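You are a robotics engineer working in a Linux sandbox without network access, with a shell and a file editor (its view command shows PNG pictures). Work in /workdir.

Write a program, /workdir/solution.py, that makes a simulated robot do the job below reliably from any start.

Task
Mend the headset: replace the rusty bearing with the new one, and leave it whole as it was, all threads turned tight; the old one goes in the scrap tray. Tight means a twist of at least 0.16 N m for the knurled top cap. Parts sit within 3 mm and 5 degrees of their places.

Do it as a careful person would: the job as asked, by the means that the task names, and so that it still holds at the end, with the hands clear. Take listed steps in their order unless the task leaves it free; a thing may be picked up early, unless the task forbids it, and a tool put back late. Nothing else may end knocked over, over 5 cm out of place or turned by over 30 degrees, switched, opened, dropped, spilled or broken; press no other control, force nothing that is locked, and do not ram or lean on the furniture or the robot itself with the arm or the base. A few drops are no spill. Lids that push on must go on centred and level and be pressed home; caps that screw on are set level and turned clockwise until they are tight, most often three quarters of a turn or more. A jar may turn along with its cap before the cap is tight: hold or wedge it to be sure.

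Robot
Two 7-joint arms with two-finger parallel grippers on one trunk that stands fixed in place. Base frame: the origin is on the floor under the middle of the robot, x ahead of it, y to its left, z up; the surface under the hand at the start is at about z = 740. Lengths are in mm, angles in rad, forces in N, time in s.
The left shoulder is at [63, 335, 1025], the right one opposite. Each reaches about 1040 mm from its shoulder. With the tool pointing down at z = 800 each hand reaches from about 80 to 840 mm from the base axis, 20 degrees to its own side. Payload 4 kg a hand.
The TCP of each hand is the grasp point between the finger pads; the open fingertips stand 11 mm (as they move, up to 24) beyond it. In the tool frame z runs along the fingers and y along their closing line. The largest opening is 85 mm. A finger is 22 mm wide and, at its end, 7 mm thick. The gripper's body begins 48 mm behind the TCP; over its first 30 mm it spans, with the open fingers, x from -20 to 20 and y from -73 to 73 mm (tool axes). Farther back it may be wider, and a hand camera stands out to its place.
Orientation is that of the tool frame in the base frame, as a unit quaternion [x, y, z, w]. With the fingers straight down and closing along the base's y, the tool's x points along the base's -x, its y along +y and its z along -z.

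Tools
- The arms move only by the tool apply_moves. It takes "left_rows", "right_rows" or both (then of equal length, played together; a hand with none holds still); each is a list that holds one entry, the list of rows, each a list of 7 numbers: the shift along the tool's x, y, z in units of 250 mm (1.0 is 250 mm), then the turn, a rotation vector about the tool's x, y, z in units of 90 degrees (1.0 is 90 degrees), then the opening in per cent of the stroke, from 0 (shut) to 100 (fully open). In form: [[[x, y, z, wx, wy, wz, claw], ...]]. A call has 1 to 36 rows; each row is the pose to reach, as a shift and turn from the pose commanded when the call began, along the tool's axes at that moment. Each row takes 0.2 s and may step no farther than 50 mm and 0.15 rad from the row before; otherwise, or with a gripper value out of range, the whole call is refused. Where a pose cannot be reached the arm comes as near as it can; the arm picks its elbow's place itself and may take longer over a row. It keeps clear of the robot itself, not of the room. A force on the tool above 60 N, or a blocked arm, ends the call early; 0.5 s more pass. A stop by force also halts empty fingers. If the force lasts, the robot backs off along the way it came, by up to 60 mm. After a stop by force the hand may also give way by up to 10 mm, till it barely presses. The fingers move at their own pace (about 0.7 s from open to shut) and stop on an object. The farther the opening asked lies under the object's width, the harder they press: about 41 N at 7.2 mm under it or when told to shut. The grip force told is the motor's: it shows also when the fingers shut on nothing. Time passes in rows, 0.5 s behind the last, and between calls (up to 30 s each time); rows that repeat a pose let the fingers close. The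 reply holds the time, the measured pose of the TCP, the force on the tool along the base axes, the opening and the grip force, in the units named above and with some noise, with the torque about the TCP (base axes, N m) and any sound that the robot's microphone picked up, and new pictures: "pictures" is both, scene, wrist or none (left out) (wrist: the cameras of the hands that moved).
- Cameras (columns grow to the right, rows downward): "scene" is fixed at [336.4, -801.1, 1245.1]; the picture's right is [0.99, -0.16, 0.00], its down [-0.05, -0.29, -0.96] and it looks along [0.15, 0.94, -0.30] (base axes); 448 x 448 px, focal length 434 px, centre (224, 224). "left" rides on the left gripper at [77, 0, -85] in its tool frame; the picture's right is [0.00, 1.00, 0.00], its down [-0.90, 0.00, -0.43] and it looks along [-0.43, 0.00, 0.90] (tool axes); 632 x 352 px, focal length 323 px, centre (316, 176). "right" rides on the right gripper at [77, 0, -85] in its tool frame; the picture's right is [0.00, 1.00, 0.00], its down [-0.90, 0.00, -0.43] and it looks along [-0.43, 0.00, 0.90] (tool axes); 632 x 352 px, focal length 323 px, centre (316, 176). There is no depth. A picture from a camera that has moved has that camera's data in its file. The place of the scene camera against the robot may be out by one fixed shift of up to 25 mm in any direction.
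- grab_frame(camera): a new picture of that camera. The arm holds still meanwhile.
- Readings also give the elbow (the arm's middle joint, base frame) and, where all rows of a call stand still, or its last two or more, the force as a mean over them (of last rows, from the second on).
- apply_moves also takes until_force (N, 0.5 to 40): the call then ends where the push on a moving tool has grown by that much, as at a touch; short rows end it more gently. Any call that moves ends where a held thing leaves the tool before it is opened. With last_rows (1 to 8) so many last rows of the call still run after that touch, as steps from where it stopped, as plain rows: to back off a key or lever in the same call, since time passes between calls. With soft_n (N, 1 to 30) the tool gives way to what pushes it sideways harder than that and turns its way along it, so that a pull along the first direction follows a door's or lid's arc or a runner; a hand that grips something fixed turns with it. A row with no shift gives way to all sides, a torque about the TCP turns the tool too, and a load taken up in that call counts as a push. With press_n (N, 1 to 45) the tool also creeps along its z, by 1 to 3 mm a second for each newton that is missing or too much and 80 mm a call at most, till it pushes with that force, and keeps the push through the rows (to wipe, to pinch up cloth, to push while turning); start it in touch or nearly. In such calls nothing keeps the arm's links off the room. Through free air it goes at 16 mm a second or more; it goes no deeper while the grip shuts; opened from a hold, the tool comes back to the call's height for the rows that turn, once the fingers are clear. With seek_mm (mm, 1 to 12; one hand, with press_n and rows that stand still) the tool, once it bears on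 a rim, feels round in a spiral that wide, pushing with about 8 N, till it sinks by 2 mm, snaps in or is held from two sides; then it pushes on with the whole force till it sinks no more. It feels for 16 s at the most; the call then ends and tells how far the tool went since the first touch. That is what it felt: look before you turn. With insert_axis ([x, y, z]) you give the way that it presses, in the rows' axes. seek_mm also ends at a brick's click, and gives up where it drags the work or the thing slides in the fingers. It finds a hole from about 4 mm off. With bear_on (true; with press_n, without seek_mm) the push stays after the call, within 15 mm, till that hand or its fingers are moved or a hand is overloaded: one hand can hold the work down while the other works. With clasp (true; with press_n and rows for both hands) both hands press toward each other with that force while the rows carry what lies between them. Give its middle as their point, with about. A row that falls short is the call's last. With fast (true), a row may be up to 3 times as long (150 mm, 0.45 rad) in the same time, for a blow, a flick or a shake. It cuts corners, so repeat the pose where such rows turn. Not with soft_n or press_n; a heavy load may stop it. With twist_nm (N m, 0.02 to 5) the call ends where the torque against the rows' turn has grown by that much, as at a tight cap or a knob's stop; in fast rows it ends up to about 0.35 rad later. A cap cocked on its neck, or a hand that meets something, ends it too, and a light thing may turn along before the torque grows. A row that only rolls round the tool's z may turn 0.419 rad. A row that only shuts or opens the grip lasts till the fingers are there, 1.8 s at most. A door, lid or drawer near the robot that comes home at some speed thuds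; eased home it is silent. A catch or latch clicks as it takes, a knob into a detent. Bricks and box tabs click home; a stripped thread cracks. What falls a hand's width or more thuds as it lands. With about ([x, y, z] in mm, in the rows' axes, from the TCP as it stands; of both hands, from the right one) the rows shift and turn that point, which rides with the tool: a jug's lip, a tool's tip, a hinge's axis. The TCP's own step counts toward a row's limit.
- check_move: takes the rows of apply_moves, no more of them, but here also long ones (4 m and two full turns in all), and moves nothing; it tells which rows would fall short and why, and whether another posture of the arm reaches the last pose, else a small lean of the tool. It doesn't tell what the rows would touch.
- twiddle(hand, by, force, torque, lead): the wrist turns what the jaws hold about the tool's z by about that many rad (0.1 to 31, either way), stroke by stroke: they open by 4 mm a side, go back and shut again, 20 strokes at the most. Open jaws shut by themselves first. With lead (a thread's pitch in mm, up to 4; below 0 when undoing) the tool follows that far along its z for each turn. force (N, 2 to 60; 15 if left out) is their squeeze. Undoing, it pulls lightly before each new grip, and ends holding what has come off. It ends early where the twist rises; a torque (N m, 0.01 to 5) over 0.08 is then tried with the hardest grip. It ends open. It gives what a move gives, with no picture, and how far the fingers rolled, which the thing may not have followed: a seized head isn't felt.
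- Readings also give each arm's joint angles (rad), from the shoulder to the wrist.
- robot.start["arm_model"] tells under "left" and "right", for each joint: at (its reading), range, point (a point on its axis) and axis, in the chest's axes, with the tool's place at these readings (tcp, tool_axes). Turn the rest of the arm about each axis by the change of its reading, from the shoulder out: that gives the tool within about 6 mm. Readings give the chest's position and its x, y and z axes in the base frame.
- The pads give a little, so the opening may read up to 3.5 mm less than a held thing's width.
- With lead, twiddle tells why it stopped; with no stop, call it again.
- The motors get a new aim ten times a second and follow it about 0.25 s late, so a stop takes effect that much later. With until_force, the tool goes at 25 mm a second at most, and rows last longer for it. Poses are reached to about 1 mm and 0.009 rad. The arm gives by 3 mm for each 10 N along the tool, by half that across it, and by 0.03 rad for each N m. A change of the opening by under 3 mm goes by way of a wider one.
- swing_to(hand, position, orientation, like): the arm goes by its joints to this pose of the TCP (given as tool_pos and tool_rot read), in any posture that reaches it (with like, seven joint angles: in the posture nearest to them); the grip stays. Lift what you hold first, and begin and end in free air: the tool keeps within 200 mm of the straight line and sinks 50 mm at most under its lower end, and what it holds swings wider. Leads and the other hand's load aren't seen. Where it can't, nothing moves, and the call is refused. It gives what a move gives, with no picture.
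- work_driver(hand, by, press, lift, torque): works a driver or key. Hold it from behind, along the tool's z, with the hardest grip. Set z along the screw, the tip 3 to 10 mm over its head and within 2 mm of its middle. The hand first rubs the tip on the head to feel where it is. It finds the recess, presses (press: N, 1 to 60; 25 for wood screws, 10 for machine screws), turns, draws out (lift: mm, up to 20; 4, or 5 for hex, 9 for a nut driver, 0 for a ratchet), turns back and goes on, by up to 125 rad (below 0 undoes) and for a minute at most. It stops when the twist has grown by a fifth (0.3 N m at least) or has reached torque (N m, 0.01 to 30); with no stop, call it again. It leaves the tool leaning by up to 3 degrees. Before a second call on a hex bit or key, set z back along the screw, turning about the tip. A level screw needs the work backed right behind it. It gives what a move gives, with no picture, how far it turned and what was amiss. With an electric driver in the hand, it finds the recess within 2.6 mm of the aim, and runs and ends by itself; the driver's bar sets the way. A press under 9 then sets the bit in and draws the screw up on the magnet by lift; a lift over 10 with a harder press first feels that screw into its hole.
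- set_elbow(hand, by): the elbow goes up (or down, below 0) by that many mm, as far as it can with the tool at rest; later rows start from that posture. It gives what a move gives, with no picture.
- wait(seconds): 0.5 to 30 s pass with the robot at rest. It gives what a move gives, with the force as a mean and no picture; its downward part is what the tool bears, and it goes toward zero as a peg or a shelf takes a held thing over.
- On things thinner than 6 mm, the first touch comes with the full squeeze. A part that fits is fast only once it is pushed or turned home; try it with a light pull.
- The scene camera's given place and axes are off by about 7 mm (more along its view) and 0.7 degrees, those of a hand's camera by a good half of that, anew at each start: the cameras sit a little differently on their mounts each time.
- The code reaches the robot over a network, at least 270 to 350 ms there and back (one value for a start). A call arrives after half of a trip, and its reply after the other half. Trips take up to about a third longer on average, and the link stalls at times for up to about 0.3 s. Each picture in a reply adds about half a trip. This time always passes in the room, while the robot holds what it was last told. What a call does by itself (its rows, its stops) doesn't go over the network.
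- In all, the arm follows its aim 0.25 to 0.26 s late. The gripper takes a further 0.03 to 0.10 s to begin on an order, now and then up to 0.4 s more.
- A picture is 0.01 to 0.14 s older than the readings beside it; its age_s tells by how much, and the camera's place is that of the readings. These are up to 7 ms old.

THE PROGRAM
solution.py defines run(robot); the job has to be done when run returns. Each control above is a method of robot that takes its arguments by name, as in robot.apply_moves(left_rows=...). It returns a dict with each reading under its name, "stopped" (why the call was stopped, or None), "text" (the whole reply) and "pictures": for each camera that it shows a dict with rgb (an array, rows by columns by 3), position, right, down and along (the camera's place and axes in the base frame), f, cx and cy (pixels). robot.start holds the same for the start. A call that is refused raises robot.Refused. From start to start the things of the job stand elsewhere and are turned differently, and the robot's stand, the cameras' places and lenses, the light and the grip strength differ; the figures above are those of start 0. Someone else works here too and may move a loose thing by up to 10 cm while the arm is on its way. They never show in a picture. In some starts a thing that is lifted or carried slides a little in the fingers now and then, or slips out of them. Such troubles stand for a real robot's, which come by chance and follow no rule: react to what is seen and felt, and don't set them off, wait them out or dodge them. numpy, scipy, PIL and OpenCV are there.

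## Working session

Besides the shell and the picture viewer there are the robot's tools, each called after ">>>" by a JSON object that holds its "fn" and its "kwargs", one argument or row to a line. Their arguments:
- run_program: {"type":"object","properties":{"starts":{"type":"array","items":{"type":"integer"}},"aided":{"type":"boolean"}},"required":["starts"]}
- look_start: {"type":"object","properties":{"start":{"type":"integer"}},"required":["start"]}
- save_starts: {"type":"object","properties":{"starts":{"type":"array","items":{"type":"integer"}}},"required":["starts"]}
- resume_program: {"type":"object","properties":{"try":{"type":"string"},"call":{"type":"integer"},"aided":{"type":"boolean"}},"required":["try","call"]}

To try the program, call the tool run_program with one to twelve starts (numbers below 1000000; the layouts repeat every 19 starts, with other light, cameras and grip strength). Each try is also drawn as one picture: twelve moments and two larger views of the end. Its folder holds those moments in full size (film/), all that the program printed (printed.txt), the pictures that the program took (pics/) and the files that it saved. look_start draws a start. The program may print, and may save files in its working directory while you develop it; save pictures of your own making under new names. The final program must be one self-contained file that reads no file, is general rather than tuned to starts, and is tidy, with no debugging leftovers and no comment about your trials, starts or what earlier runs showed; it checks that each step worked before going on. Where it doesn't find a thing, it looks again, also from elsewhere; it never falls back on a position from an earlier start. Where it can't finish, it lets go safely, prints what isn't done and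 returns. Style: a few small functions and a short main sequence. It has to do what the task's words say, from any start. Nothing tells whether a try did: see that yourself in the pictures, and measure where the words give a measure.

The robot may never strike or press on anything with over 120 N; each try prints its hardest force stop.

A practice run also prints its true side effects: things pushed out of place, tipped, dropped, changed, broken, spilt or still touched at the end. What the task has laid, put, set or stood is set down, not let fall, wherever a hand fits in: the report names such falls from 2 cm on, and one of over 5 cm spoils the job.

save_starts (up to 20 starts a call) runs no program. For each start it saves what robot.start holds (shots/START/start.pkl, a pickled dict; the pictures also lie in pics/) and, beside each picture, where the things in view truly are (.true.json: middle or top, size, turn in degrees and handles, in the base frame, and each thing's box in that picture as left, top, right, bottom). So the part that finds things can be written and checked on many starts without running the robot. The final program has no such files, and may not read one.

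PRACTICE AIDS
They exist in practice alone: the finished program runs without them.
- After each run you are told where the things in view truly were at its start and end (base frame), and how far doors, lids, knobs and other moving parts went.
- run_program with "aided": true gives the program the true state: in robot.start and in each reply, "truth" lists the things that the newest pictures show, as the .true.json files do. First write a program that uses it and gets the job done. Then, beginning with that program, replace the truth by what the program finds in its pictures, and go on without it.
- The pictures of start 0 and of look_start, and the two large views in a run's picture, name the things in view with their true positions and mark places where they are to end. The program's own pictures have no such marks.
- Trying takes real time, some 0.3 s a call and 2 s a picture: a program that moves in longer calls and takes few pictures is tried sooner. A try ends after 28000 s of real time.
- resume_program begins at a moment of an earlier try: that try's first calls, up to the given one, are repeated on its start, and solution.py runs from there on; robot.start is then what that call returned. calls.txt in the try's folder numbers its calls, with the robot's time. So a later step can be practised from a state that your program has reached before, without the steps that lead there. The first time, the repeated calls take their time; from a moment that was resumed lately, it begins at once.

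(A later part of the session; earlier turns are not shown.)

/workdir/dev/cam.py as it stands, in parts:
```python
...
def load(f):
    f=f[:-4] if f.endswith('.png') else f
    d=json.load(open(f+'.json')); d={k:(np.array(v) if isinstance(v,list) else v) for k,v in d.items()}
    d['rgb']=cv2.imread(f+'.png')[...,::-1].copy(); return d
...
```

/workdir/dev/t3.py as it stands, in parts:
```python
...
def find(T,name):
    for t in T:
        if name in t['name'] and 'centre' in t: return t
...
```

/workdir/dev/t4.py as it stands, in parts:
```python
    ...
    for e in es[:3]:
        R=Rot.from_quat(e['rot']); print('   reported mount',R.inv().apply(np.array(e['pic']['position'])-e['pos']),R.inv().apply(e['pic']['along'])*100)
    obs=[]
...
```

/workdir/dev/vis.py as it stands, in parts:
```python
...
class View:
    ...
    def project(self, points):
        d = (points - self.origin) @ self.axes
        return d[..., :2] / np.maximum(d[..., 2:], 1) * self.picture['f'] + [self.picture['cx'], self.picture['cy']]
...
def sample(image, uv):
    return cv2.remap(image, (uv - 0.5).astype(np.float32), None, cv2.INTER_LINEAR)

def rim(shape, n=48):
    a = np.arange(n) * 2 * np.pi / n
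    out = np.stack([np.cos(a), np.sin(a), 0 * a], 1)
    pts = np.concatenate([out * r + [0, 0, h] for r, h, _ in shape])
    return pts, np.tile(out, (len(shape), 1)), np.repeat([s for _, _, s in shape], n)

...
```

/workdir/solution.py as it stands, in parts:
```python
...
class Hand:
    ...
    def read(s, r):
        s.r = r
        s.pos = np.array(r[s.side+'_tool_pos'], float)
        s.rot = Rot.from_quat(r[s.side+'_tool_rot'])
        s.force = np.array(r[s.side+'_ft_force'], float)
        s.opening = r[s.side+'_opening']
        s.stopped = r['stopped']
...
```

```bash
cd /workdir && cat > dev/t8.py <<'E'
import sys,pickle; sys.path.insert(0,'dev')
from vis import *
from t3 import find
np.set_printoptions(precision=2,suppress=True,linewidth=190)
LL={s:pickle.load(open(f'runs/013_start{s}/log.pkl','rb')) for s in (4,6,7)}
M=pickle.load(open('dev/mounts.pkl','rb'))
G=dict(orange=(752,16.4,10),gold=(752,16.4,10),blue=(752,16.4,5),clamp=(752,17.2,22),new=(762,17.6,7),dust=(758,19,8),cap=(766,12,13),rusty=(756,17.6,7))
def hsv(v): return cv2.cvtColor(cv2.GaussianBlur(v.rgb/255,(0,0),0.7),cv2.COLOR_RGB2HSV)
for n,(z,r,h) in G.items():
    out=[]
    for s,L in LL.items():
        off=np.array({4:[-1,0.2],6:[-1.3,-.3],7:[.3,-1]}[s])
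        for e in L:
            if e['tag'] in('parked '+n,'far '+n,'overview'):
                t=find(e['truth'],n)
                if not t or (n=='gold' and e['tag']=='overview'): continue
                v=View(e['pic'],M[s]); c=np.array(t['centre'][:2])+off-([0,6.2] if n=='clamp' else 0)
                pts=rim([(r,h,0)])[0]+[*c,z]; H=hsv(v); uv=v.project(pts)
                if uv.min()<2 or uv[:,0].max()>630 or uv[:,1].max()>350: continue
                g=np.median(H[...,2][H[...,1]<0.15])
                x=sample(H,uv[None])[0]; x[:,2]/=g; x[:,0]=(x[:,0]+30)%360-30
                q=np.percentile(x,[15,85],axis=0); out.append(f"{s}{e['tag'][0]} H{q[0,0]:.0f}-{q[1,0]:.0f} S{q[0,1]:.2f}-{q[1,1]:.2f} V{q[0,2]:.1f}-{q[1,2]:.1f}")
    print(n,' | '.join(out))
for s in range(19):
    st=pickle.load(open(f'shots/{s}/start.pkl','rb')); v=View(st['pictures']['right']); H=hsv(v)
    import json,glob
    T=json.load(open(glob.glob(f'shots/{s}/pics/*scene.true.json')[0])); T=T if isinstance(T,list) else T['things']
    B=find(T,'new bearing'); 
    if not B: continue
    B=np.array(B['centre'])
    f=lambda P:np.median(sample(H,v.project(rim([(8,0,0)])[0]+P)[None])[0],axis=0)
    print(s,'mat',f(B+[40,60,-13]),'bench',f(B+[60,-175,-25]),'spigot',f(B),'tray',f(B+[15,470,-9]),'grey',np.median(H[...,2][H[...,1]<0.15]).round(2),(H[...,1]<0.15).mean().round(2))
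print(st['arm_model']['right'])
E
python3 dev/t8.py | sed 's/np.float64//g' | cut -c1-900
```

```text
orange 4p H19-20 S0.96-0.97 V2.0-2.1 | 4o H17-19 S0.80-0.84 V1.8-2.1 | 4f H19-20 S0.94-0.96 V2.0-2.1 | 6p H20-21 S0.94-0.96 V2.0-2.1 | 6o H17-19 S0.74-0.83 V1.9-2.0 | 6f H19-21 S0.92-0.94 V1.9-2.1 | 7p H20-20 S0.95-0.97 V2.0-2.1 | 7o H19-20 S0.82-0.86 V1.8-2.0 | 7f H19-20 S0.91-0.96 V1.9-2.2
gold 4p H34-36 S0.79-0.82 V1.7-1.9 | 4f H35-36 S0.77-0.80 V1.7-1.8 | 6p H37-39 S0.77-0.79 V1.7-1.8 | 6f H37-39 S0.73-0.77 V1.6-1.9 | 7p H36-37 S0.79-0.81 V1.7-1.9 | 7f H36-37 S0.75-0.81 V1.7-1.8
blue 4p H221-222 S0.75-0.78 V1.1-1.2 | 4f H221-222 S0.74-0.76 V1.1-1.2 | 6p H221-222 S0.76-0.80 V1.1-1.3 | 6o H220-223 S0.67-0.71 V2.0-2.4 | 6o H221-224 S0.61-0.71 V1.8-2.4 | 6f H222-223 S0.73-0.79 V1.1-1.3 | 7p H221-222 S0.79-0.81 V1.2-1.2 | 7o H219-222 S0.67-0.69 V1.9-2.4 | 7o H222-223 S0.64-0.70 V1.8-2.3 | 7f H221-222 S0.76-0.78 V1.1-1.2
clamp 4p H170-173 S0.87-0.92 V1.0-2.0 | 4o H163-168 S0.49-0.81 V1.0-1.1 | 4o H167-169 S0.62-0.79 V1.2-1.3 | 4f H171-173 S0.87-0.91 V1.2-2.2 | 6p H173-176 S0.88-0.92 V1.3-2.5 | 6o H170-172 S0.69-0.82 V1.1-1.2 | 6o H170-172 S0.68-0.81 V1.3-1.3 | 6f H174-176 S0.87-0.91 V1.5-2.6 | 7p H173-176 S0.88-0.93 V1.1-2.2 | 7o H171-173 S0.78-0.81 V1.1-1.2 | 7o H172-172 S0.79-0.83 V1.3-1.3 | 7f H174-176 S0.87-0.91 V1.4-2.4
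new 4o H26-28 S0.21-0.27 V0.8-1.1 | 4o H27-30 S0.12-0.22 V1.0-1.5 | 4f H21-25 S0.24-0.39 V0.4-0.5 | 6o H30-35 S0.13-0.15 V1.0-1.2 | 6o H27-36 S0.05-0.10 V1.2-1.7 | 6f H24-30 S0.15-0.26 V0.5-0.6 | 7o H21-26 S0.18-0.20 V0.6-0.8 | 7o H22-27 S0.12-0.21 V0.6-0.8 | 7f H16-24 S0.16-0.29 V0.4-0.5
dust 4p H11-25 S0.18-0.26 V0.3-0.4 | 4o H6-136 S0.06-0.22 V0.2-0.7 | 4f H9-23 S0.17-0.27 V0.2-0.3 | 6p H4-112 S0.07-0.17 V0.2-0.4 | 6o H41-292 S0.03-0.07 V0.2-0.8 | 6f H-8-32 S0.09-0.20 V0.2-0.3 | 7p H1-106 S0.11-0.20 V0.2-0.4 | 7o H-23-303 S0.06-0.12 V0.3-0.5 | 7f H3-113 S0.10-0.22 V0.2-0.3
cap 4p H27-28 S0.25-0.29 V1.8-1.8 | 4o H27-28 S0.23-0.25 V1.9-2.0 | 4o H27-28 S0.23-0.25 V1.8-1.9 | 4f H27-28 S0.24-0.28 V1.8-1.9 | 6p H30-32 S0.18-0.22 V1.8-1.9 | 6o H30-32 S0.16-0.17 V1.9-2.0 | 6o H30-32 S0.17-0.19 V1.8-1.9 | 6f H30-32 S0.17-0.22 V1.8-1.9 | 7p H26-28 S0.20-0.23 V1.8-1.9 | 7o H26-28 S0.17-0.19 V1.9-2.0 | 7o H26-28 S0.18-0.20 V1.8-1.9 | 7f H26-28 S0.19-0.22 V1.8-1.9
rusty 4p H18-20 S0.56-0.64 V0.7-0.9 | 4o H17-19 S0.59-0.64 V1.1-1.1 | 6p H19-20 S0.52-0.59 V0.7-0.9 | 6o H17-19 S0.55-0.60 V1.1-1.2 | 7p H18-20 S0.52-0.61 V0.7-0.9 | 7o H17-19 S0.55-0.61 V1.0-1.1
0 mat [97.58  0.05  0.41] bench [37.96  0.42  0.61] spigot [33.92  0.49  0.62] tray [3.7  0.72 0.79] grey 0.38 0.39
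1 mat [82.76  0.03  0.42] bench [34.27  0.42  0.62] spigot [30.96  0.49  0.64] tray [2.74 0.7  0.76] grey 0.38 0.34
2 mat [36.01  0.1   0.42] bench [32.17  0.47  0.65] spigot [28.87  0.53  0.64] tray [3.38 0.73 0.76] grey 0.37 0.3
3 mat [44.93  0.06  0.36] bench [32.62  0.46  0.56] spigot [29.62  0.52  0.55] tray [3.29 0.74 0.71] grey 0.33 0.26
4 mat [33.76  0.16  0.39] bench [30.62  0.51  0.63] spigot [27.67  0.52  0.5 ] tray [4.16 0.76 0.83] grey 0.38 0.23
5 mat [38.5   0.15  0.39] bench [31.89  0.5   0.61] spigot [29.48  0.57  0.6 ] tray [4.15 0.77 0.77] grey 0.37 0.21
6 mat [60.5   0.05  0.36] bench [34.1   0.44  0.57] spigot [30.6   0.2   0.57] tray [2.99 0.69 0.72] grey 0.32 0.35
7 mat [35.58  0.09  0.39] bench [31.88  0.47  0.61] spigot [29.11  0.53  0.6 ] tray [3.31 0.75 0.76] grey 0.36 0.24
8 mat [131.59   0.03   0.35] bench [35.17  0.41  0.56] spigot [31.16  0.48  0.54] tray [2.43 0.69 0.66] grey 0.31 0.47
9 mat [40.89  0.09  0.43] bench [32.25  0.46  0.67] spigot [29.56  0.49  0.67] tray [3.58 0.72 0.86] grey 0.38 0.36
10 mat [55.44  0.1   0.41] bench [36.6   0.46  0.67] spigot [32.5   0.53  0.64] tray [4.9  0.75 0.82] grey 0.38 0.33
11 mat [121.9    0.03   0.46] bench [36.11  0.41  0.7 ] spigot [32.97  0.33  0.72] tray [3.1  0.7  0.88] grey 0.41 0.45
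12 mat [113.18   0.03   0.49] bench [35.89  0.4   0.74] spigot [32.72  0.48  0.72] tray [2.94 0.71 0.9 ] grey 0.44 0.48
13 mat [74.25  0.04  0.41] bench [34.14  0.43  0.62] spigot [31.42  0.5   0.65] tray [3.35 0.72 0.8 ] grey 0.39 0.32
14 mat [141.45   0.05   0.35] bench [36.77  0.41  0.51] spigot [33.24  0.49  0.52] tray [3.08 0.71 0.65] grey 0.31 0.53
15 mat [40.81  0.14  0.45] bench [33.31  0.48  0.69] spigot [30.41  0.54  0.68] tray [4.68 0.76 0.82] grey 0.41 0.27
16 mat [132.48   0.04   0.39] bench [37.44  0.4   0.6 ] spigot [33.25  0.48  0.58] tray [2.79 0.7  0.77] grey 0.35 0.48
17 mat [43.81  0.08  0.39] bench [32.38  0.47  0.59] spigot [29.68  0.54  0.6 ] tray [3.71 0.74 0.78] grey 0.36 0.26
18 mat [45.39  0.08  0.35] bench [32.36  0.46  0.56] spigot [30.02  0.53  0.56] tray [3.67 0.74 0.66] grey 0.33 0.28
{'at': [0.50423, 0.0836, -0.08168, 1.35123, 0.00681, 1.70693, 2.55743], 'range': [[-3.05433, 3.05433], [-2.19911, 2.19911], [-3.05433, 3.05433], [0.03491, 2.53073], [-3.05433, 3.05433], [-2.04204, 2.04204], [-3.05433, 3.05433]], 'point': [[60.0, -330.0, -128.4], [62.6, -334.7, 0.0], [81.1, -331.8, 209.6], [92.9, -318.0, 419.3], [261.6, -198.7, 447.7], [349.0, -140.6, 462.0], [348.9, -140.5, 294.6]], 'axis': [[0.0, 0.0, 1.0], [-0.4831, 0.8756, 0.0], [-0.0732, -0.0404, -0.9965], [-0.5527, 0.8333, 0.0068], [-0.8261, -0.5469, -0.1358], [-0.552, 0.8339, 0.0], [0.0, -0.0001, 1.0]], 'slides': [False, False, False, False, False, False, False], 'tcp': [348.9, -140.5, 152.5], 'tool_axes': [[-1.0, -0.0005, 0.0], [-0.0005, 1.0, 0.0001], [0.0, 0.0001, -1.0]]}
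```

```bash
cd /workdir && cat > dev/main.py <<'E'
"""Swap the rusty bearing of a scooter headset, with the right arm and its hand camera.

Lengths are in mm and angles in degrees. Heights count from the top of the kit's mat.
The pose of a part is (x, y, z, tilt about x, tilt about y) of the middle of its underside;
that of the hand is (x, y, z, yaw, lean about the closing line).
"""
import itertools
from dataclasses import dataclass

import cv2
import numpy as np
from scipy.optimize import least_squares
from scipy.spatial.transform import Rotation as Rot

BENCH, TRAY_FLOOR, PEDESTAL, HOLDER_TOP, STEERER_TOP = -12, 4, 10, 14, 276
LOW, HIGH = 70, 320                # heights at which the hand travels
STEM = 10                          # length of the cap's threaded stem
TIGHT = 0.16                       # N m

# In the kit's frame: the steerer is the origin, and the deck runs along y.
HOLDER_BEARING = -129.0            # direction in which the cap's holder stands
LANE = (-130, 0)                   # free column in which the hand goes up and down
SPOTS = [(-150, -215), (-190, 110), (-120, 130), (-180, 190), (-200, -55), (-205, 40)]
FRAME = [(0, 0, 0, 27, 280), (0, 0, 110, 30, 220), (0, 140, 560, 54, 150)]  # x, y from, y to, radius, top

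# Balls round the hand, in the tool's frame: x, y, z, radius.
HAND = np.array([(0, s * 30, 15, 10) for s in (-1, 1)] + [(0, s * 45, -45, 20) for s in (-1, 1)]
                + [(0, 0, -z, 45) for z in (100, 160, 220, 280)] + [(77, s * 20, -95, 25) for s in (-1, 1)])
LOOKOUTS = [(x, y, 430) for x in (450, 330) for y in (-60, -240, 140)]

# Ranges of hue, saturation and brightness (that of the mat is 1).
COLOURS = dict(wood=(20, 45, 0.3, 0.7, 0.8, 3), red=(-12, 9, 0.5, 1, 0.7, 4), teal=(150, 195, 0.4, 1, 0.3, 4),
               orange=(10, 27, 0.62, 1, 0.9, 4), gold=(29, 52, 0.56, 1, 0.8, 4), blue=(205, 238, 0.35, 1, 0.4, 4),
               brown=(5, 30, 0.25, 0.7, 0.25, 1.25), black=(-30, 330, 0, 0.45, 0, 0.62),
               steel=(-30, 330, 0, 0.36, 0, 9), light=(-30, 330, 0, 0.3, 1.15, 9))

WHOLE, NEAR, FAR = 0, 1, -1        # the half of a circle that shows, as seen from the camera


class Stuck(Exception):
    """A step that could not be done."""


@dataclass
class Shape:
    colour: str
    face: tuple                    # radius and height of a circle that has the colour
    edges: list                    # radius, height and visible half of each sharp circle


@dataclass(eq=False)
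class Part:
    name: str
    width: float
    height: float
    seat: float                    # height of its underside in the headset
    bite: float                    # how far below its top the fingertips can reach there
    shape: Shape
    yaw: float = 0.0               # of the hand that puts it on, in the kit's frame
    pose: np.ndarray = None        # where it lies, while it is off the steerer

    @property
    def top(self):
        return self.seat + self.height


def tube(colour, outer, inner, height):
    return Shape(colour, ((outer + inner) / 2, height),
                 [(outer, height - 0.5, FAR), (outer, 0.5, NEAR), (inner, height - 0.5, NEAR), (inner, 0.5, FAR)])


HOLDER = Shape('wood', (9.5, 14), [(13, 14, WHOLE), (5.85, 12.5, WHOLE)])
STEERER = Shape('steel', (9, 0), [(13.5, -0.5, WHOLE), (3.7, -0.5, WHOLE)])
CAP = Shape('light', (12, 13), [(17.6, 13, WHOLE)])
CLAMP = Shape('teal', (17.2, 22), [(19.4, 21.5, FAR), (15.1, 21.5, WHOLE), (14.9, 0.5, FAR)])
COVER = Shape('black', (19, 8), [(22.7, 0.5, NEAR), (22.7, 6, FAR), (14.8, 10.5, NEAR), (14.8, 4.5, FAR)])
BEARING = Shape('steel', (17.6, 7), [(18.85, 7, WHOLE), (16.5, 7, WHOLE), (14.85, 6.5, NEAR), (20.2, 6.5, FAR)])


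def vec(*values):
    return np.array(values, float)


def wrap(angle, middle=0.0):
    return (angle - middle + 180) % 360 - 180 + middle


def heading(way):
    return np.degrees(np.arctan2(way[1], way[0]))


def towards(angle):
    return vec(np.cos(np.radians(angle)), np.sin(np.radians(angle)))


def tilt_of(poses):
    tilts = np.asarray(poses)[..., 3:]
    return Rot.from_rotvec(np.concatenate([tilts, 0 * tilts[..., :1]], -1), degrees=True)


# ---------------------------------------------------------------- seeing

class View:
    """A picture of the hand camera, with the camera's true mount allowed for."""

    def __init__(self, picture, floor, mount):
        self.picture, self.floor = picture, floor
        self.centre = vec(picture['cx'], picture['cy'])
        self.rgb = np.asarray(picture['rgb'], np.float32)
        self.slopes = {}
        soft = cv2.GaussianBlur(self.rgb, (0, 0), 0.7)
        bright = soft.max(2)
        grey = soft[(soft.min(2) > 0.75 * bright) & (bright > 55) & (bright < 135)]
        self.hsv = cv2.cvtColor(soft / (np.median(grey, 0) if len(grey) else np.float32(90)), cv2.COLOR_RGB2HSV)
        self.hsv[..., 0] = wrap(self.hsv[..., 0], 150)
        self.remount(mount)

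    def remount(self, mount):
        axes = np.array([self.picture[k] for k in ('right', 'down', 'along')], float).T
        self.origin = vec(*self.picture['position']) - (0, 0, self.floor) + axes @ mount[:3]
        self.axes = axes @ Rot.from_rotvec(mount[3:], degrees=True).as_matrix()

    def project(self, points):
        d = (points - self.origin) @ self.axes
        return d[..., :2] / np.maximum(d[..., 2:], 1) * self.picture['f'] + self.centre

    def on_level(self, pixels, z):
        rays = np.c_[(pixels - self.centre) / self.picture['f'], np.ones(len(pixels))] @ self.axes.T
        return self.origin + rays * (z - self.origin[2]) / np.minimum(rays[:, 2:], -0.05)

    def mask(self, colour):
        limits = np.reshape(COLOURS[colour], (3, 2))
        return np.all((self.hsv >= limits[:, 0]) & (self.hsv <= limits[:, 1]), 2).astype(np.float32)

    def slope(self, blur):
        if blur not in self.slopes:
            soft = cv2.GaussianBlur(np.sqrt(self.rgb + 4), (0, 0), blur)
            self.slopes[blur] = [cv2.Sobel(soft, cv2.CV_32F, dx, 1 - dx) * blur / 8 for dx in (1, 0)]
        return self.slopes[blur]

    def blob(self, colour, z):
        """The largest patch of a colour, as points at height z."""
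        count, labels, stats, _ = cv2.connectedComponentsWithStats(self.mask(colour).astype(np.uint8))
        if count < 2:
            return np.zeros((0, 3))
        return self.on_level(np.argwhere(labels == 1 + stats[1:, 4].argmax())[:, ::-1] + 0.5, z)


def sample(image, pixels):
    pixels = (pixels - 0.5).astype(np.float32)
    return np.concatenate([cv2.remap(image, pixels[i:i + 30000], None, cv2.INTER_LINEAR)
                           for i in range(0, len(pixels), 30000)])


def circles(sizes, poses, count):
    """Points and outward directions of circles (radius, height) on a part at each pose."""
    out = np.tile([(*towards(360 * k / count), 0) for k in range(count)], (len(sizes), 1))
    radius, height = np.repeat([size[:2] for size in sizes], count, 0).T
    turn = tilt_of(poses).as_matrix().transpose(0, 2, 1)
    points = out * radius[:, None] + np.outer(height, (0, 0, 1))
    return points @ turn + poses[:, None, :3], out @ turn, np.cross((0, 0, 1), out) @ turn


def colour_score(view, shape, poses):
    return sample(view.mask(shape.colour), view.project(circles([shape.face], poses, 16)[0])).mean(1)


def edge_score(view, shape, poses, blur, count=48):
    """How well the picture's edges follow the shape's circles, from 0 to 1, for each pose."""
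    points, out, forward = circles(shape.edges, poses, count)
    pixels = view.project(points)
    way = view.project(points + 0.1 * forward) - pixels
    way /= np.linalg.norm(way, axis=-1, keepdims=True) + 1e-9
    gx, gy = (sample(slope, pixels) for slope in view.slope(blur))
    across = np.linalg.norm(gx * way[..., 1:] - gy * way[..., :1], axis=-1)
    along = np.linalg.norm(gx * way[..., :1] + gy * way[..., 1:], axis=-1)
    edge = np.maximum(across - along, 0)
    side = np.repeat([e[2] for e in shape.edges], count)
    facing = np.sum(out * (view.origin - points), -1) / np.linalg.norm(view.origin - points, axis=-1)
    weight = np.where(side == WHOLE, 1, np.clip(side * facing * 10 + 0.1, 0, 1))
    return np.sum(weight * edge / (edge + 0.6), 1) / np.sum(weight, 1)


def refine(views, shape, pose, free=np.eye(5)[:2]):
    """Climb to the best pose along the free directions. Gives the pose and its score."""
    steps = np.array(list(itertools.product((0, -1, 1), repeat=len(free)))) @ np.array(free, float)
    for blur in (2.0, 1.0):
        size = blur / 2
        for _ in range(60):
            scores = np.mean([edge_score(view, shape, pose + size * steps, blur) for view in views], 0)
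            pose = pose + size * steps[scores.argmax()]
            size /= 1 if scores.argmax() else 2
            if size < 0.05:
                break
    return pose, scores.max() * np.mean([colour_score(view, shape, pose[None])[0] for view in views]) ** 0.5


def detect(view, shape, rests, near=None, within=np.inf):
    """The best pose of a shape in a picture, and its score. A rest is a height and two tilts."""
    pixels = np.mgrid[0:view.rgb.shape[1]:2, 0:view.rgb.shape[0]:2].reshape(2, -1).T
    best = (None, 0.0)
    for z, *tilts in rests:
        poses = np.c_[view.on_level(pixels, z), np.tile(tilts, (len(pixels), 1))]
        poses = poses[np.linalg.norm(poses[:, :3] - view.origin, axis=1) < 900]
        if near is not None:
            poses = poses[np.linalg.norm(poses[:, :2] - near[:2], axis=1) < within]
        if len(poses):
            poses = poses[colour_score(view, shape, poses) > 0.35]
        if not len(poses):
            continue
        scores = np.concatenate([edge_score(view, shape, some, 2.0, 20)
                                 for some in np.array_split(poses, len(poses) // 4000 + 1)])
        for _ in range(4):
            if scores.max() > 0:
                pose = poses[scores.argmax()]
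                best = max(best, refine([view], shape, pose), key=lambda found: found[1])
                scores[np.linalg.norm(poses[:, :2] - pose[:2], axis=1) < 4] = 0
    return best


def lug_heading(view, pose):
    """Direction in which the clamp's two lugs point."""
    angles = np.arange(0, 360, 0.5)
    points = circles([(r, h) for r in (25, 27, 29) for h in (14, 17, 20)], pose[None], len(angles))[0]
    teal = sample(view.mask('teal'), view.project(points)).reshape(-1, len(angles)).mean(0)
    rough = angles[np.argmax([teal[abs(wrap(angles - a)) < 20].sum() for a in angles])]
    near = abs(wrap(angles - rough)) < 35
    return rough + np.average(wrap(angles - rough)[near], weights=teal[near] + 1e-9)


# ---------------------------------------------------------------- moving

def attitude(yaw, lean=0.0):
    return Rot.from_euler('ZY', (yaw, 180 + lean), degrees=True)


def reach(gap):
    """How far the fingertips stand beyond the TCP at an opening."""
    return np.sqrt(57.15 ** 2 - (gap / 2 - 5) ** 2) - 32.8


class Hand:
    """One arm, moved through poses in the base frame."""

    def __init__(self, robot, side):
        self.robot, self.side = robot, side
        self.floor = 740.0 - BENCH
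        self.mount = np.zeros(6)
        self.resync(robot.start)

    def read(self, reply):
        self.reply, self.stopped = reply, reply['stopped']
        self.pos = vec(*reply[self.side + '_tool_pos']) - (0, 0, self.floor)
        self.rot = Rot.from_quat(reply[self.side + '_tool_rot'])
        self.opening = reply[self.side + '_opening']

    def resync(self, reply):
        """Take the measured pose for the commanded one."""
        self.read(reply)
        _, across, along = self.rot.as_matrix().T
        yaw = wrap(heading(across) - 90, -90)
        self.goal = vec(*self.pos, yaw, np.degrees(np.arcsin(-along[:2] @ towards(yaw))))
        self.aim, self.aim_rot, self.gap, self.gain = self.pos, self.rot, self.opening, 0.9

    def send(self, poses, **options):
        back = self.aim_rot.inv()
        rows = [[*back.apply(p[:3] - self.aim) / 250, *(back * attitude(*p[3:])).as_rotvec(degrees=True) / 90,
                 min(self.gap / 0.85, 100)] for p in poses]
        self.read(self.robot.apply_moves(**{self.side + '_rows': [np.array(rows).tolist()]}, **options))
        self.goal, rot = poses[-1], attitude(*poses[-1][3:])
        self.miss = np.linalg.norm(self.pos - self.goal[:3])
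        if self.stopped or self.miss > 5:
            gap = self.gap
            self.resync(self.reply)
            self.gap = gap
            return False
        self.aim = self.goal[:3] + self.gain * (self.pos - self.goal[:3])
        self.aim_rot = rot * Rot.from_rotvec(self.gain * (rot.inv() * self.rot).as_rotvec())
        self.gain = 0.35
        return True

    def move(self, *poses, gap=None, step=40.0, hold=0, pictures='none', **options):
        """Go straight through poses, which keep what they leave out. Tells whether the hand got there."""
        self.gap = self.gap if gap is None else gap
        path = [self.goal]
        for pose, size in zip(poses, np.broadcast_to(step, len(poses))):
            pose = np.r_[pose, path[-1][len(pose):]]
            way = pose - path[-1]
            count = np.ceil(max(np.linalg.norm(way[:3]) / size, np.linalg.norm(way[3:]) / 7.6) - 0.01)
            path += list(np.linspace(path[-1], pose, int(count) + 1)[1:])
        path = (path[1:] or path) + [path[-1]] * hold
        while path:
            count = sum(abs(p[3] - self.goal[3]) < 160 for p in path[:36])
            now, path = path[:count], path[count:]
            if not self.send(now, pictures='none' if path else pictures, **options):
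                return False
        return True

    def settle(self, pose, tolerance=0.5):
        for _ in range(4):
            self.move(pose)
            if self.miss < tolerance:
                return

    def grip(self, gap):
        self.move(gap=gap, hold=2)

    def holds(self, part):
        return abs(self.opening - part.width) < 2.5

    def view(self):
        if self.side not in (self.reply.get('pictures') or {}):
            self.read(self.robot.apply_moves(
                **{self.side + '_rows': [[[0, 0, 0, 0, 0, 0, min(self.gap / 0.85, 100)]]]}, pictures='wrist'))
        return View(self.reply['pictures'][self.side], self.floor, self.mount)


# ---------------------------------------------------------------- the job

class Job:
    def __init__(self, robot):
        self.robot, self.hand = robot, Hand(robot, 'right')
        self.cap = Part('top cap', 36, 13, 278, 12, CAP)
        self.clamp = Part('clamp', 38.5, 22, 256, 24, CLAMP, yaw=-90)
        self.orange = Part('orange spacer', 35.5, 10, 246, 9.6, tube('orange', 17.9, 14.9, 10))
        self.gold = Part('gold spacer', 35.5, 10, 236, 9.6, tube('gold', 17.9, 14.9, 10))
        self.cover = Part('dust cover', 44.5, 11, 225, 16, COVER)
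        self.ring = Part('compression ring', 35.5, 5, 224, 4.6, tube('blue', 17.9, 14.8, 5))
        self.rusty = Part('rusty bearing', 40, 7, 217, 4.6, tube('brown', 20.3, 14.9, 7))
        self.new = Part('new bearing', 40, 7, 217, 4.6, BEARING)
        self.stack = [self.ring, self.cover, self.gold, self.orange, self.clamp]
        self.parts = [self.rusty, self.new, *self.stack, self.cap]
        self.axis = self.holder = self.tray = None
        self.yaw = 0.0                 # of the kit
        self.middle = 0.0              # of the fingers, along the tool's y
        self.held = None               # underside of the held part, in the tool's frame
        self.first_sight = None        # where the camera saw it as it was gripped

    # ---- getting about

    def in_kit(self, x, y):
        return self.axis + x * towards(self.yaw) + y * towards(self.yaw + 90)

    def kit_xy(self, points):
        return (points[..., :2] - self.axis) @ np.array([towards(self.yaw), towards(self.yaw + 90)]).T

    def in_front(self, pose):
        return self.kit_xy(pose)[0] < -98 and -100 < pose[3] - self.yaw < 30 and abs(pose[4]) < 8

    def travel(self, goal, **options):
        """Go low in front of the frame, and otherwise over it."""
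        def climb(pose):
            low = np.r_[pose[:2], max(pose[2], LOW), pose[3:]]
            gate = self.in_kit(*LANE) if self.in_front(pose) and pose[2] < HIGH else pose[:2]
            return [low, np.r_[gate, low[2:]], np.r_[gate, max(pose[2], HIGH), pose[3:]]]
        up, down = climb(self.hand.goal), climb(goal)[::-1]
        if self.in_front(self.hand.goal) and self.in_front(goal):
            up, down = up[:1], down[-1:]
        return self.hand.move(*up, *down, goal, **options)

    def over(self, xy, z, yaw=0.0, lean=0.0):
        """The hand's pose that has the middle of its fingers over a point."""
        return vec(*(xy[:2] - self.middle * towards(self.yaw + yaw + 90)), z, self.yaw + yaw, lean)

    def clearance(self, pose):
        """Room between the frame and the hand on its way straight down to a pose."""
        balls = attitude(*pose[3:]).apply(HAND[:, :3]) + pose[:3]
        x, y = self.kit_xy(balls).T
        return min(np.where(balls[:, 2] - HAND[:, 3] < top,
                            np.hypot(x - x0, y - np.clip(y, y0, y1)) - radius - HAND[:, 3], 99).min()
                   for x0, y0, y1, radius, top in FRAME)

    # ---- finding the kit

    def look_for(self, name, finder):
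        for lookout in [None] + LOOKOUTS:
            if lookout:
                self.hand.move(vec(*self.hand.goal[:2], max(self.hand.goal[2], HIGH)), vec(*lookout, 0, 0),
                               hold=1, pictures='wrist')
            found = finder(self.hand.view())
            if found is not None:
                return found
        raise Stuck(f'the {name} is not to be seen')

    def spot_holder(self, view):
        pose, score = detect(view, HOLDER, [(0, 0, 0)])
        return pose if score > 0.45 else None

    def spot_cap(self, view):
        teal = view.blob('teal', self.clamp.top - 8)
        if len(teal) < 60 or abs(np.linalg.norm(teal.mean(0)[:2] - self.holder[:2]) - 167) > 50:
            return None
        pose, score = detect(view, CAP, [(self.cap.seat, 0, 0)], teal.mean(0), 35)
        return pose if score > 0.35 else None

    def spot_tray(self, view):
        red = view.blob('red', 15)
        if len(red) < 500:
            return None
        middle, sides, _ = cv2.minAreaRect(red[:, :2].astype(np.float32))
        return vec(*middle) if 75 < min(sides) < 125 and 100 < max(sides) < 160 else None

    def survey(self):
        Hand(self.robot, 'left').move(vec(250, 520, 500))
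        self.holder = self.look_for('holder', self.spot_holder)
        self.find_steerer(self.look_for('top cap', self.spot_cap))
        self.tray = self.look_for('scrap tray', self.spot_tray)
        self.calibrate()
        self.sight_cap()

    def find_steerer(self, pose):
        self.axis = pose[:2]
        self.yaw = wrap(heading(self.holder[:2] - self.axis) - HOLDER_BEARING)

    def calibrate(self):
        """Find the camera's true mount from views of the holder, and the mat's height by touching that."""
        hand, views = self.hand, []
        self.travel(self.over(self.holder, 110))
        for x, y, z, yaw in [(0, 0, 110, 0), (45, 0, 165, 0), (-50, -60, 125, 0), (10, 40, 85, 0), (0, 0, 65, 0),
                             (0, 0, 65, -90), (-40, -30, 145, -90), (-30, -40, 145, -180), (0, 0, 65, -180)]:
            xy = self.holder[:2] + self.in_kit(x, y) - self.axis
            hand.move(self.over(xy, z, yaw), hold=2, pictures='wrist')
            view = hand.view()
            pose, score = detect(view, HOLDER, [(0, 0, 0)], self.holder, 30)
            if score > 0.45:
                views.append((view, view.project(pose[:3] + (0, 0, HOLDER_TOP))))
        if len(views) < 6:
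            raise Stuck('the camera could not be calibrated')
        self.solve_mount(views)
        hand.move(self.over(self.holder, 65), gap=14)
        if hand.move(vec(*self.holder[:2], 46), vec(*self.holder[:2], 22), step=(5, 1.5), until_force=3):
            raise Stuck('the holder was not felt')
        hand.floor += hand.pos[2] - reach(14) - HOLDER_TOP
        hand.resync(hand.reply)
        self.solve_mount(views)

    def solve_mount(self, views):
        def errors(x):
            for view, _ in views:
                view.floor = self.hand.floor
                view.remount(x[:6])
            seen = [view.project(vec(*x[6:], HOLDER_TOP)) - pixel for view, pixel in views]
            return np.r_[np.ravel(seen) / 0.3, x[:3] / 8, x[3:6] / 0.6]
        best = least_squares(errors, np.r_[self.hand.mount, self.holder[:2]], loss='soft_l1').x
        self.hand.mount, self.holder = best[:6], vec(*best[6:], 0, 0, 0)

    def sight_cap(self):
        """Measure the steerer's axis on the cap, from two sides, and how the clamp is turned."""
        for _ in range(3):
            seen = []
            for yaw in (0, -90):
                self.travel(self.over(self.axis, HIGH, yaw), gap=60, hold=2, pictures='wrist')
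                view = self.hand.view()
                seen.append(detect(view, CAP, [(self.cap.seat, 0, 0)], self.axis, 25))
            if min(score for _, score in seen) > 0.35 and np.linalg.norm(seen[0][0] - seen[1][0]) < 1.5:
                self.find_steerer((seen[0][0] + seen[1][0]) / 2)
                self.lugs = lug_heading(view, vec(*self.axis, self.clamp.seat, 0, 0))
                return
            self.find_steerer(self.look_for('top cap', self.spot_cap))
        raise Stuck('the top cap could not be measured')

    # ---- at the steerer

    def feel_top(self, yaw):
        """Press on whatever is uppermost round the steerer, and give its height."""
        hand = self.hand
        self.travel(self.over(self.axis, HIGH, yaw), gap=33)
        hand.settle(self.over(self.axis, HIGH - 3, yaw), 0.6)
        hand.move(self.over(self.axis, 210 + reach(33), yaw), step=4, until_force=5)
        return hand.pos[2] - reach(33)

    def clear_steerer(self, part):
        self.hand.grip(part.width + 14)
        self.hand.move(vec(*self.hand.goal[:2], HIGH), step=20)

    def close_on(self, part, pose):
        """Grip a part that lies between the fingers, and note how it sits there."""
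        hand = self.hand
        hand.move(gap=part.width - 10, hold=3, pictures='wrist')
        if not hand.holds(part):
            return False
        self.note_hold(part, pose)
        return True

    def note_hold(self, part, pose):
        hand = self.hand
        self.held = hand.rot.inv().apply(pose[:3] - hand.pos)
        self.held[1], self.held_tilt, self.first_sight = self.middle, 0.0, None

    def take_off(self, part):
        """Lift a part off the steerer. Tells whether it is held."""
        hand = self.hand
        top = self.feel_top(part.yaw)
        if top < part.top - 2.5:
            part.pose = vec(*self.in_kit(*LANE), 0, 0, 0)
            self.clear_steerer(part)
            return False
        hand.move(hand.goal[:3] + (0, 0, 2), gap=part.width + 14, hold=2)
        top = part.top if top < part.top + 2.5 else top
        hand.settle(self.over(self.axis, top - part.bite + reach(part.width), part.yaw), 0.4)
        if part is self.cap:
            return self.unscrew(top)
        if self.close_on(part, vec(*self.axis, top - part.height, 0, 0)) and self.lift_off(part):
            return True
        self.clear_steerer(part)
        return False

    def lift_off(self, part):
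        return self.hand.move(vec(*self.hand.goal[:2], HIGH), step=5, until_force=20) and self.hand.holds(part)

    def unscrew(self, top):
        hand, cap = self.hand, self.cap
        for _ in range(6):
            hand.resync(self.robot.twiddle(hand='right', by=-9.4, lead=-1.0, force=30))
            if hand.holds(cap):
                hand.gap = cap.width - 10
                self.held, self.held_tilt, self.first_sight = vec(0, self.middle, reach(cap.width) - 2), 0.0, None
                if self.lift_off(cap):
                    hand.move(vec(*hand.goal[:3], self.yaw, 0))
                    return hand.holds(cap)
                break
            hand.grip(cap.width + 14)
            hand.settle(self.over(self.axis, cap.top - cap.bite + reach(cap.width)))
        self.clear_steerer(cap)
        return False

    # ---- in the hand

    def sight_held(self, part):
        """The held part's place in the tool's frame as the camera sees it: at the noted depth, and at any."""
        hand = self.hand
        view, (x, y, z) = hand.view(), hand.rot.as_matrix().T
        start = np.r_[hand.pos + hand.rot.apply(self.held), hand.goal[4] * towards(hand.goal[3] + 90)]
        ray = (start[:3] - view.origin) / np.linalg.norm(start[:3] - view.origin)
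        free = [(*x, 0, 0), (*y, 0, 0), (*2 * ray, 0, 0), (0, 0, 0, *3 * y[:2])]
        grid = start + np.mgrid[-9:9.1, -2:2.1, -4:4.1, -8:8.1].reshape(4, -1).T @ np.array(free)
        flat, flat_score = refine([view], part.shape, start, free[:2])
        deep, _ = refine([view], part.shape, flat, free[:3])
        rough = grid[np.argmax(edge_score(view, part.shape, grid, 2.0, 24) * colour_score(view, part.shape, grid))]
        full, full_score = refine([view], part.shape, rough, free)
        local = [hand.rot.inv().apply(pose[:3] - hand.pos) for pose in (flat, deep, full)]
        return local, (full - start)[3:] @ y[:2], flat_score, full_score

    def check_hold(self, part):
        """Look at how the part sits in the fingers now. Tells whether it is level there."""
        (flat, deep, full), tilt, flat_score, full_score = self.sight_held(part)
        if full_score > flat_score + 0.08:
            self.held, self.held_tilt = full, tilt * (abs(tilt) > 5)
        elif self.first_sight is None:
            self.held = flat
        elif abs(flat[0] - self.first_sight[0][0]) < 0.9:
            self.held = flat
        else:
            self.held = self.first_sight[0] + deep - self.first_sight[1]
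        return not self.held_tilt

    def carrying(self, xy, z, yaw):
        """The hand's pose that has the held part level, with its underside at a point."""
        turn = (self.yaw + yaw, -self.held_tilt)
        return vec(*(vec(*xy[:2], z) - attitude(*turn).apply(self.held)), *turn)

    # ---- on the bench

    def locate(self, part):
        """Bring the hand over a part that lies about, looking round for it if it has moved."""
        hand = self.hand
        for attempt in range(8):
            if attempt:
                part.pose = self.search(part, attempt)
            if part.pose is None:
                continue
            grasp = self.grasp_for(part)
            self.travel(np.r_[grasp[:2], grasp[2] + 55, grasp[3:]], gap=part.width + 14, hold=1, pictures='wrist')
            view = hand.view()
            rests = [part.pose[2:]]
            pose, score = detect(view, part.shape, rests, part.pose, 40)
            if score > 0.3:
                part.pose = pose
                if part is self.clamp:
                    self.lugs_now = lug_heading(view, pose)
                return
        raise Stuck(f'the {part.name} is not to be seen')

    def search(self, part, attempt):
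        lookouts = [(-130, 0, 0), (-110, -170, 0), (-110, 200, 0), (-250, 0, 0), (40, -130, -90), (-130, 350, 0), (0, 0, 0)]
        x, y, yaw = lookouts[attempt - 1]
        self.travel(self.over(self.in_kit(x, y), HIGH, yaw), gap=85, hold=1, pictures='wrist')
        pose, score = detect(self.hand.view(), part.shape, [(0, 0, 0), (PEDESTAL, 0, 0)][:1 + (part is self.new)])
        return pose if score > 0.33 else None

    def grasp_for(self, part):
        tips = max(part.pose[2] - (3 if part is self.cap else 5), 0.1)
        return self.over(part.pose, tips + reach(part.width), part.yaw)

    def pick_up(self, part):
        hand = self.hand
        self.locate(part)
        grasp = self.grasp_for(part)
        hand.move(np.r_[grasp[:2], grasp[2] + part.height + 8])
        hand.move(grasp, step=5, until_force=8)
        hand.settle(grasp, 0.45)
        if self.close_on(part, part.pose):
            self.first_sight = self.sight_held(part)[0]
            if part is self.clamp:
                self.lugs_held = self.lugs_now - hand.goal[3]
            return True
        hand.grip(part.width + 14)
        return False

    def set_down(self, part, xy, z, aimed=False):
        """Lower the held part till it rests at about height z, and let go. Tells whether it did."""
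        hand = self.hand
        hover = z + 10 + STEM * (part is self.cap)
        self.travel(self.carrying(xy, hover, part.yaw), hold=1, pictures='wrist' if aimed else 'none')
        if hand.holds(part) and aimed:
            self.check_hold(part)
        if hand.holds(part):
            hand.move(self.carrying(xy, hover - 2, part.yaw), self.carrying(xy, z - 8, part.yaw),
                      step=(5, 2.5), until_force=3)
        part.pose = vec(*(hand.pos + hand.rot.apply(self.held))[:2], z, 0, 0)
        if not hand.holds(part):
            return False
        hand.grip(part.width + 12)
        hand.move(hand.goal[:3] + (0, 0, 50), hold=1, pictures='wrist')
        pose, score = detect(hand.view(), part.shape, [(z, 0, 0)], part.pose, 8)
        if score > 0.3:
            part.pose = pose
        return score > 0.3

    def park(self, part):
        if part is self.cap:
            done = self.set_down(part, self.holder, HOLDER_TOP, aimed=True)
            self.middle = self.held[1] if done else self.middle
            return done
        if part is self.cover:
            return self.set_down(part, self.gold.pose, self.gold.pose[2] + 6, aimed=True)
        taken = [p.pose[:2] for p in self.parts if p.pose is not None and p is not part]
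        for spot in (self.in_kit(*s) for s in SPOTS):
            if all(np.linalg.norm(spot - t) > 55 for t in taken) and np.linalg.norm(spot - self.tray) > 110:
                return self.set_down(part, spot, 0)
        raise Stuck(f'there is no room for the {part.name}')

    def scrap(self, part):
        return self.set_down(part, self.tray, TRAY_FLOOR)

    def put_on(self, part):
        """Thread the held part over the steerer, down to its seat. Tells whether it sits there."""
        hand, yaw = self.hand, part.yaw
        if part is self.clamp and self.first_sight is not None:
            yaw = wrap(self.lugs - self.lugs_held - self.yaw, -90)
        entry = self.clamp.top + STEM if part is self.cap else STEERER_TOP
        hover = self.carrying(self.axis, entry + 13, yaw)
        self.travel(np.r_[hover[:2], max(hover[2], HIGH), hover[3:]], hold=1, pictures='wrist')
        part.pose = None
        if not hand.holds(part):
            return False
        if not self.check_hold(part):
            self.park(part)
            return False
        entered = hand.move(self.carrying(self.axis, entry + 3, yaw), self.carrying(self.axis, entry - 5.5 - 2 * (part is not self.cap), yaw),
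                            step=(5, 1.5), until_force=4)
        if hand.holds(part) and not entered:
            if self.lift_off(part):
                self.park(part)
                return False
        elif hand.holds(part):
            hand.move(self.carrying(self.axis, part.seat - 3, yaw), step=4 if part is not self.cap else 1.5, until_force=9 if part is not self.cap else 4)
        self.clear_steerer(part)
        top = self.feel_top(part.yaw)
        return abs(top - part.top - 4 * (part is self.cap)) < 2

    def bring(self, part, place):
        """Take a part from wherever it is and place it, starting over when it is lost or doesn't go."""
        for _ in range(8):
            taken = self.take_off(part) if part.pose is None else self.pick_up(part)
            if taken and place(part):
                return
        raise Stuck(f'the {part.name} could not be put in its place')

    def tighten(self):
        hand, cap = self.hand, self.cap
        for _ in range(6):
            top = self.feel_top(0)
            hand.move(hand.goal[:3] + (0, 0, 2), gap=cap.width + 14, hold=2)
            hand.settle(self.over(self.axis, max(top - 11, cap.seat + 3) + reach(cap.width)))
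            hand.resync(self.robot.twiddle(hand='right', by=9.4, lead=1.0, force=20, torque=0.25))
            stopped = hand.stopped
            self.clear_steerer(cap)
            if stopped:
                break
        self.feel_top(0)
        hand.move(hand.goal[:3] + (0, 0, 2), gap=cap.width + 14, hold=2)
        for twist in (0.2, 0.3):
            hand.settle(self.over(self.axis, cap.seat + 2 + reach(cap.width)))
            hand.grip(0)
            hand.move(hand.goal + (0, 0, 0, -30, 0), twist_nm=twist)
            hand.grip(50)
        self.clear_steerer(cap)


def run(robot):
    job = Job(robot)
    try:
        job.survey()
        job.new.pose = vec(*job.in_kit(-185, -130), PEDESTAL, 0, 0)
        for part in [job.cap] + job.stack[::-1]:
            job.bring(part, job.park)
        job.bring(job.rusty, job.scrap)
        for part in [job.new] + job.stack + [job.cap]:
            job.bring(part, job.put_on)
        job.tighten()
    except (Stuck, robot.Refused) as trouble:
        print('Not finished:', trouble)
E
cat > dev/wrap.py <<'E'


# ================= practice logging =================
import pickle as _pk, traceback as _tb
_LOG = []
_F = open('trace.txt', 'w')
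_DEPTH = [0]
def _fmt(v):
    if isinstance(v, Part): return v.name
    if isinstance(v, np.ndarray): return str(np.round(v, 1).tolist())
    if isinstance(v, (float, np.floating)): return f'{v:.2f}'
    if isinstance(v, (list, tuple)): return '(' + ','.join(_fmt(x) for x in v[:6]) + ')'
    if isinstance(v, (View, Shape)) or callable(v): return getattr(v, '__name__', getattr(v, 'colour', 'view'))
    return str(v)
def _say(*a):
    print(' ' * _DEPTH[0] + ' '.join(str(x) for x in a), file=_F, flush=True)
class _Spy:
    def __init__(s, robot): s._r = robot; s.start = robot.start; s.Refused = robot.Refused; s.t = 0; s.n = 0
    def __getattr__(s, name):
        f = getattr(s._r, name)
        def call(**k):
            r = f(**k); s.n += 1
            s.t = r.get('t', s.t)
            if 'right_tool_pos' in r:
                ex = [l for l in r['text'].split('\n') if l and not l.startswith(('left', 'chest', 'right', 't:', 'stopped', 'stops so', 'picture', 'truth'))]
                opts = {a: b for a, b in k.items() if not a.endswith('rows') and a != 'pictures'}
                rv = (Rot.from_quat(r['right_tool_rot']) * attitude(0).inv()).as_rotvec(degrees=True)
                _say(f"#{s.n} t{s.t}", name[:5], opts or '', _fmt(np.array(r['right_tool_pos']) - (0, 0, 752)), _fmt(rv), 'F', r['right_ft_force'], 'Tz', r['right_ft_torque'][2], 'op', r['right_opening'], 'g', r['right_gripper_force'], (r['stopped'] or '')[:110], str(ex)[:200] if ex else '', f'PIC{len(_LOG)}' if r.get('pictures') else '')
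            for cam, p in (r.get('pictures') or {}).items():
                _LOG.append(dict(n=s.n, t=s.t, pic=p, pos=r.get('right_tool_pos'), rot=r.get('right_tool_rot'), opening=r.get('right_opening'), truth=r.get('truth'), ctx=list(_CTX)))
            return r
        return call
_CTX = []
def _trace(owner, name):
    f = getattr(owner, name) if owner else globals()[name]
    def g(*a, **k):
        args = a[1:] if owner else a
        label = name + '(' + ','.join(_fmt(x) for x in args)[:90] + ')'
        if owner: _say('>', label); _CTX.append(label)
        _DEPTH[0] += 1
        try: r = f(*a, **k)
        finally:
            _DEPTH[0] -= 1
            if owner: _CTX.pop()
        if r is not None: _say('<', name if owner else label, '=', _fmt(r))
        if owner and name in ('take_off', 'pick_up', 'park', 'scrap', 'put_on') and not r: _BRIEF.append(f'{name}({a[1].name})@{a[0].robot.t:.0f}')
        if owner and name in ('calibrate', 'sight_cap'): _say('mount', _fmt(a[0].hand.mount), 'floor', a[0].hand.floor, 'axis', _fmt(a[0].axis), 'yaw', _fmt(a[0].yaw), 'lugs', _fmt(getattr(a[0], 'lugs', None))); _META.update(mount=a[0].hand.mount, floor=a[0].hand.floor, axis=a[0].axis)
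        return r
    g.__name__ = name
    setattr(owner, name, g) if owner else globals().__setitem__(name, g)
_BRIEF = []; _META = {}
for _n, _v in list(vars(Job).items()):
    if callable(_v) and _n not in ('__init__', 'in_kit', 'kit_xy', 'in_front', 'over', 'clearance', 'travel', 'carrying', 'solve_mount', 'grasp_for', 'note_hold', 'find_steerer'): _trace(Job, _n)
for _n in ('detect', 'lug_heading'): _trace(None, _n)
_run = run
def run(robot):
    spy = _Spy(robot)
    try: _run(spy)
    except Exception: print(_tb.format_exc()[-900:])
    finally:
        print('t', spy.t, 'retries:', ' '.join(_BRIEF))
        _pk.dump((_META, _LOG), open('log.pkl', 'wb'))
E
cat > dev/build.sh <<'E'
cat /workdir/dev/main.py /workdir/dev/wrap.py > /workdir/solution.py; python3 -m py_compile /workdir/solution.py
E
cat > dev/t9.py <<'E'
import sys,pickle,time,json,glob; sys.path.insert(0,'dev')
from main import *
from t3 import find
np.set_printoptions(precision=1,suppress=True,linewidth=190)
class R: pass
for s in range(19):
    st=pickle.load(open(f'shots/{s}/start.pkl','rb')); r=R(); r.start=st; j=Job(r); v=j.hand.view()
    T=json.load(open(glob.glob(f'shots/{s}/pics/*scene.true.json')[0])); T=T if isinstance(T,list) else T['things']
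    c=np.array(find(T,'cap')['centre'][:2]); t=time.time()
    p,sc=detect(v,HOLDER,[(0,0,0)]); j.holder=np.r_[c-(105,130),0,0,0]
    cp=j.spot_cap(v); tr=j.spot_tray(v); t=time.time()-t
    b,sb=detect(v,BEARING,[(10,0,0)])
    print(s,c,'holder',p[:2]-c,round(sc,2),'cap',None if cp is None else cp[:2]-c,'tray',None if tr is None else tr-c,'new',b[:2]-c,round(sb,2),round(t,1))
E
python3 dev/t9.py
```

```text
0 [601. -90.] holder [-106.7 -125.8] 0.74 cap None tray [-168.3  341.3] new [218.  108.1] 0.48 0.7
1 [ 551. -139.] holder [-105.6 -129.7] 0.74 cap [-5.4 -1.1] tray [-168.   336.7] new [  78.8 -371.5] 0.55 0.6
2 [551. -89.] holder [-109.7 -134.1] 0.76 cap [-9.1 -5. ] tray [-174.1  334.5] new [ 347.7 -380.7] 0.5 0.8
3 [651. -89.] holder [-102.1 -135.2] 0.71 cap None tray [-166.4  336.5] new [249.6 -15.8] 0.38 0.8
4 [601. -40.] holder [-115.5 -127.8] 0.76 cap None tray [-181.5  344.8] new [281.9 111.8] 0.4 0.7
5 [ 651. -139.] holder [-102.8 -130.6] 0.74 cap None tray [-167.1  339.4] new [255.9  73.5] 0.41 0.6
6 [501. -40.] holder [-109.6 -141.1] 0.74 cap [-10.6 -11.6] tray [-171.   321.8] new [-188.2 -144.1] 0.56 1.1
7 [651. -90.] holder [-100. -130.] 0.76 cap None tray [-169.1  338. ] new [ 266.  -112.2] 0.46 0.7
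8 [501. -40.] holder [-108.2 -132. ] 0.77 cap [-6.  -3.9] tray [-172.5  336.5] new [226.  128.7] 0.48 1.1
9 [501. -40.] holder [-100.1 -137.5] 0.76 cap [14.3 -0.4] tray [-165.3  346.5] new [-181. -141.] 0.54 1.1
10 [501.  10.] holder [-106.3 -132.2] 0.76 cap [3.3 0.9] tray [-171.   337.4] new [-184.3 -134.6] 0.54 1.1
11 [501. -40.] holder [ -98.3 -121.8] 0.77 cap [4.4 8.4] tray [-163.8  340.5] new [-177.1 -125.3] 0.55 1.2
12 [651. -90.] holder [-103.7 -128.6] 0.73 cap None tray [-165.6  341.8] new [235.5 108.4] 0.41 0.9
13 [601. -90.] holder [-102.9 -132.3] 0.74 cap [ 0.8 -1.4] tray [-168.6  338.8] new [242.5  94.8] 0.53 0.9
14 [601. -40.] holder [-105.4 -128.6] 0.75 cap None tray [-166.1  339.9] new [269.8 206.1] 0.51 1.1
15 [ 551. -189.] holder [-108.4 -126. ] 0.76 cap [-2.4  3. ] tray [-170.9  338.5] new [218.8 144.6] 0.63 1.0
16 [501.  10.] holder [-104.3 -129.2] 0.77 cap None tray None new [  77.7 -365.7] 0.5 0.9
17 [651. -90.] holder [-106.6 -133.8] 0.74 cap None tray [-171.8  331. ] new [-11.4  -7.1] 0.48 0.6
18 [601. -89.] holder [-110.4 -128.3] 0.74 cap None tray [-173.6  341.4] new [221.9  92.7] 0.45 1.0
```

```bash
cd /workdir && sh dev/build.sh
```

```text
(no output)
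```

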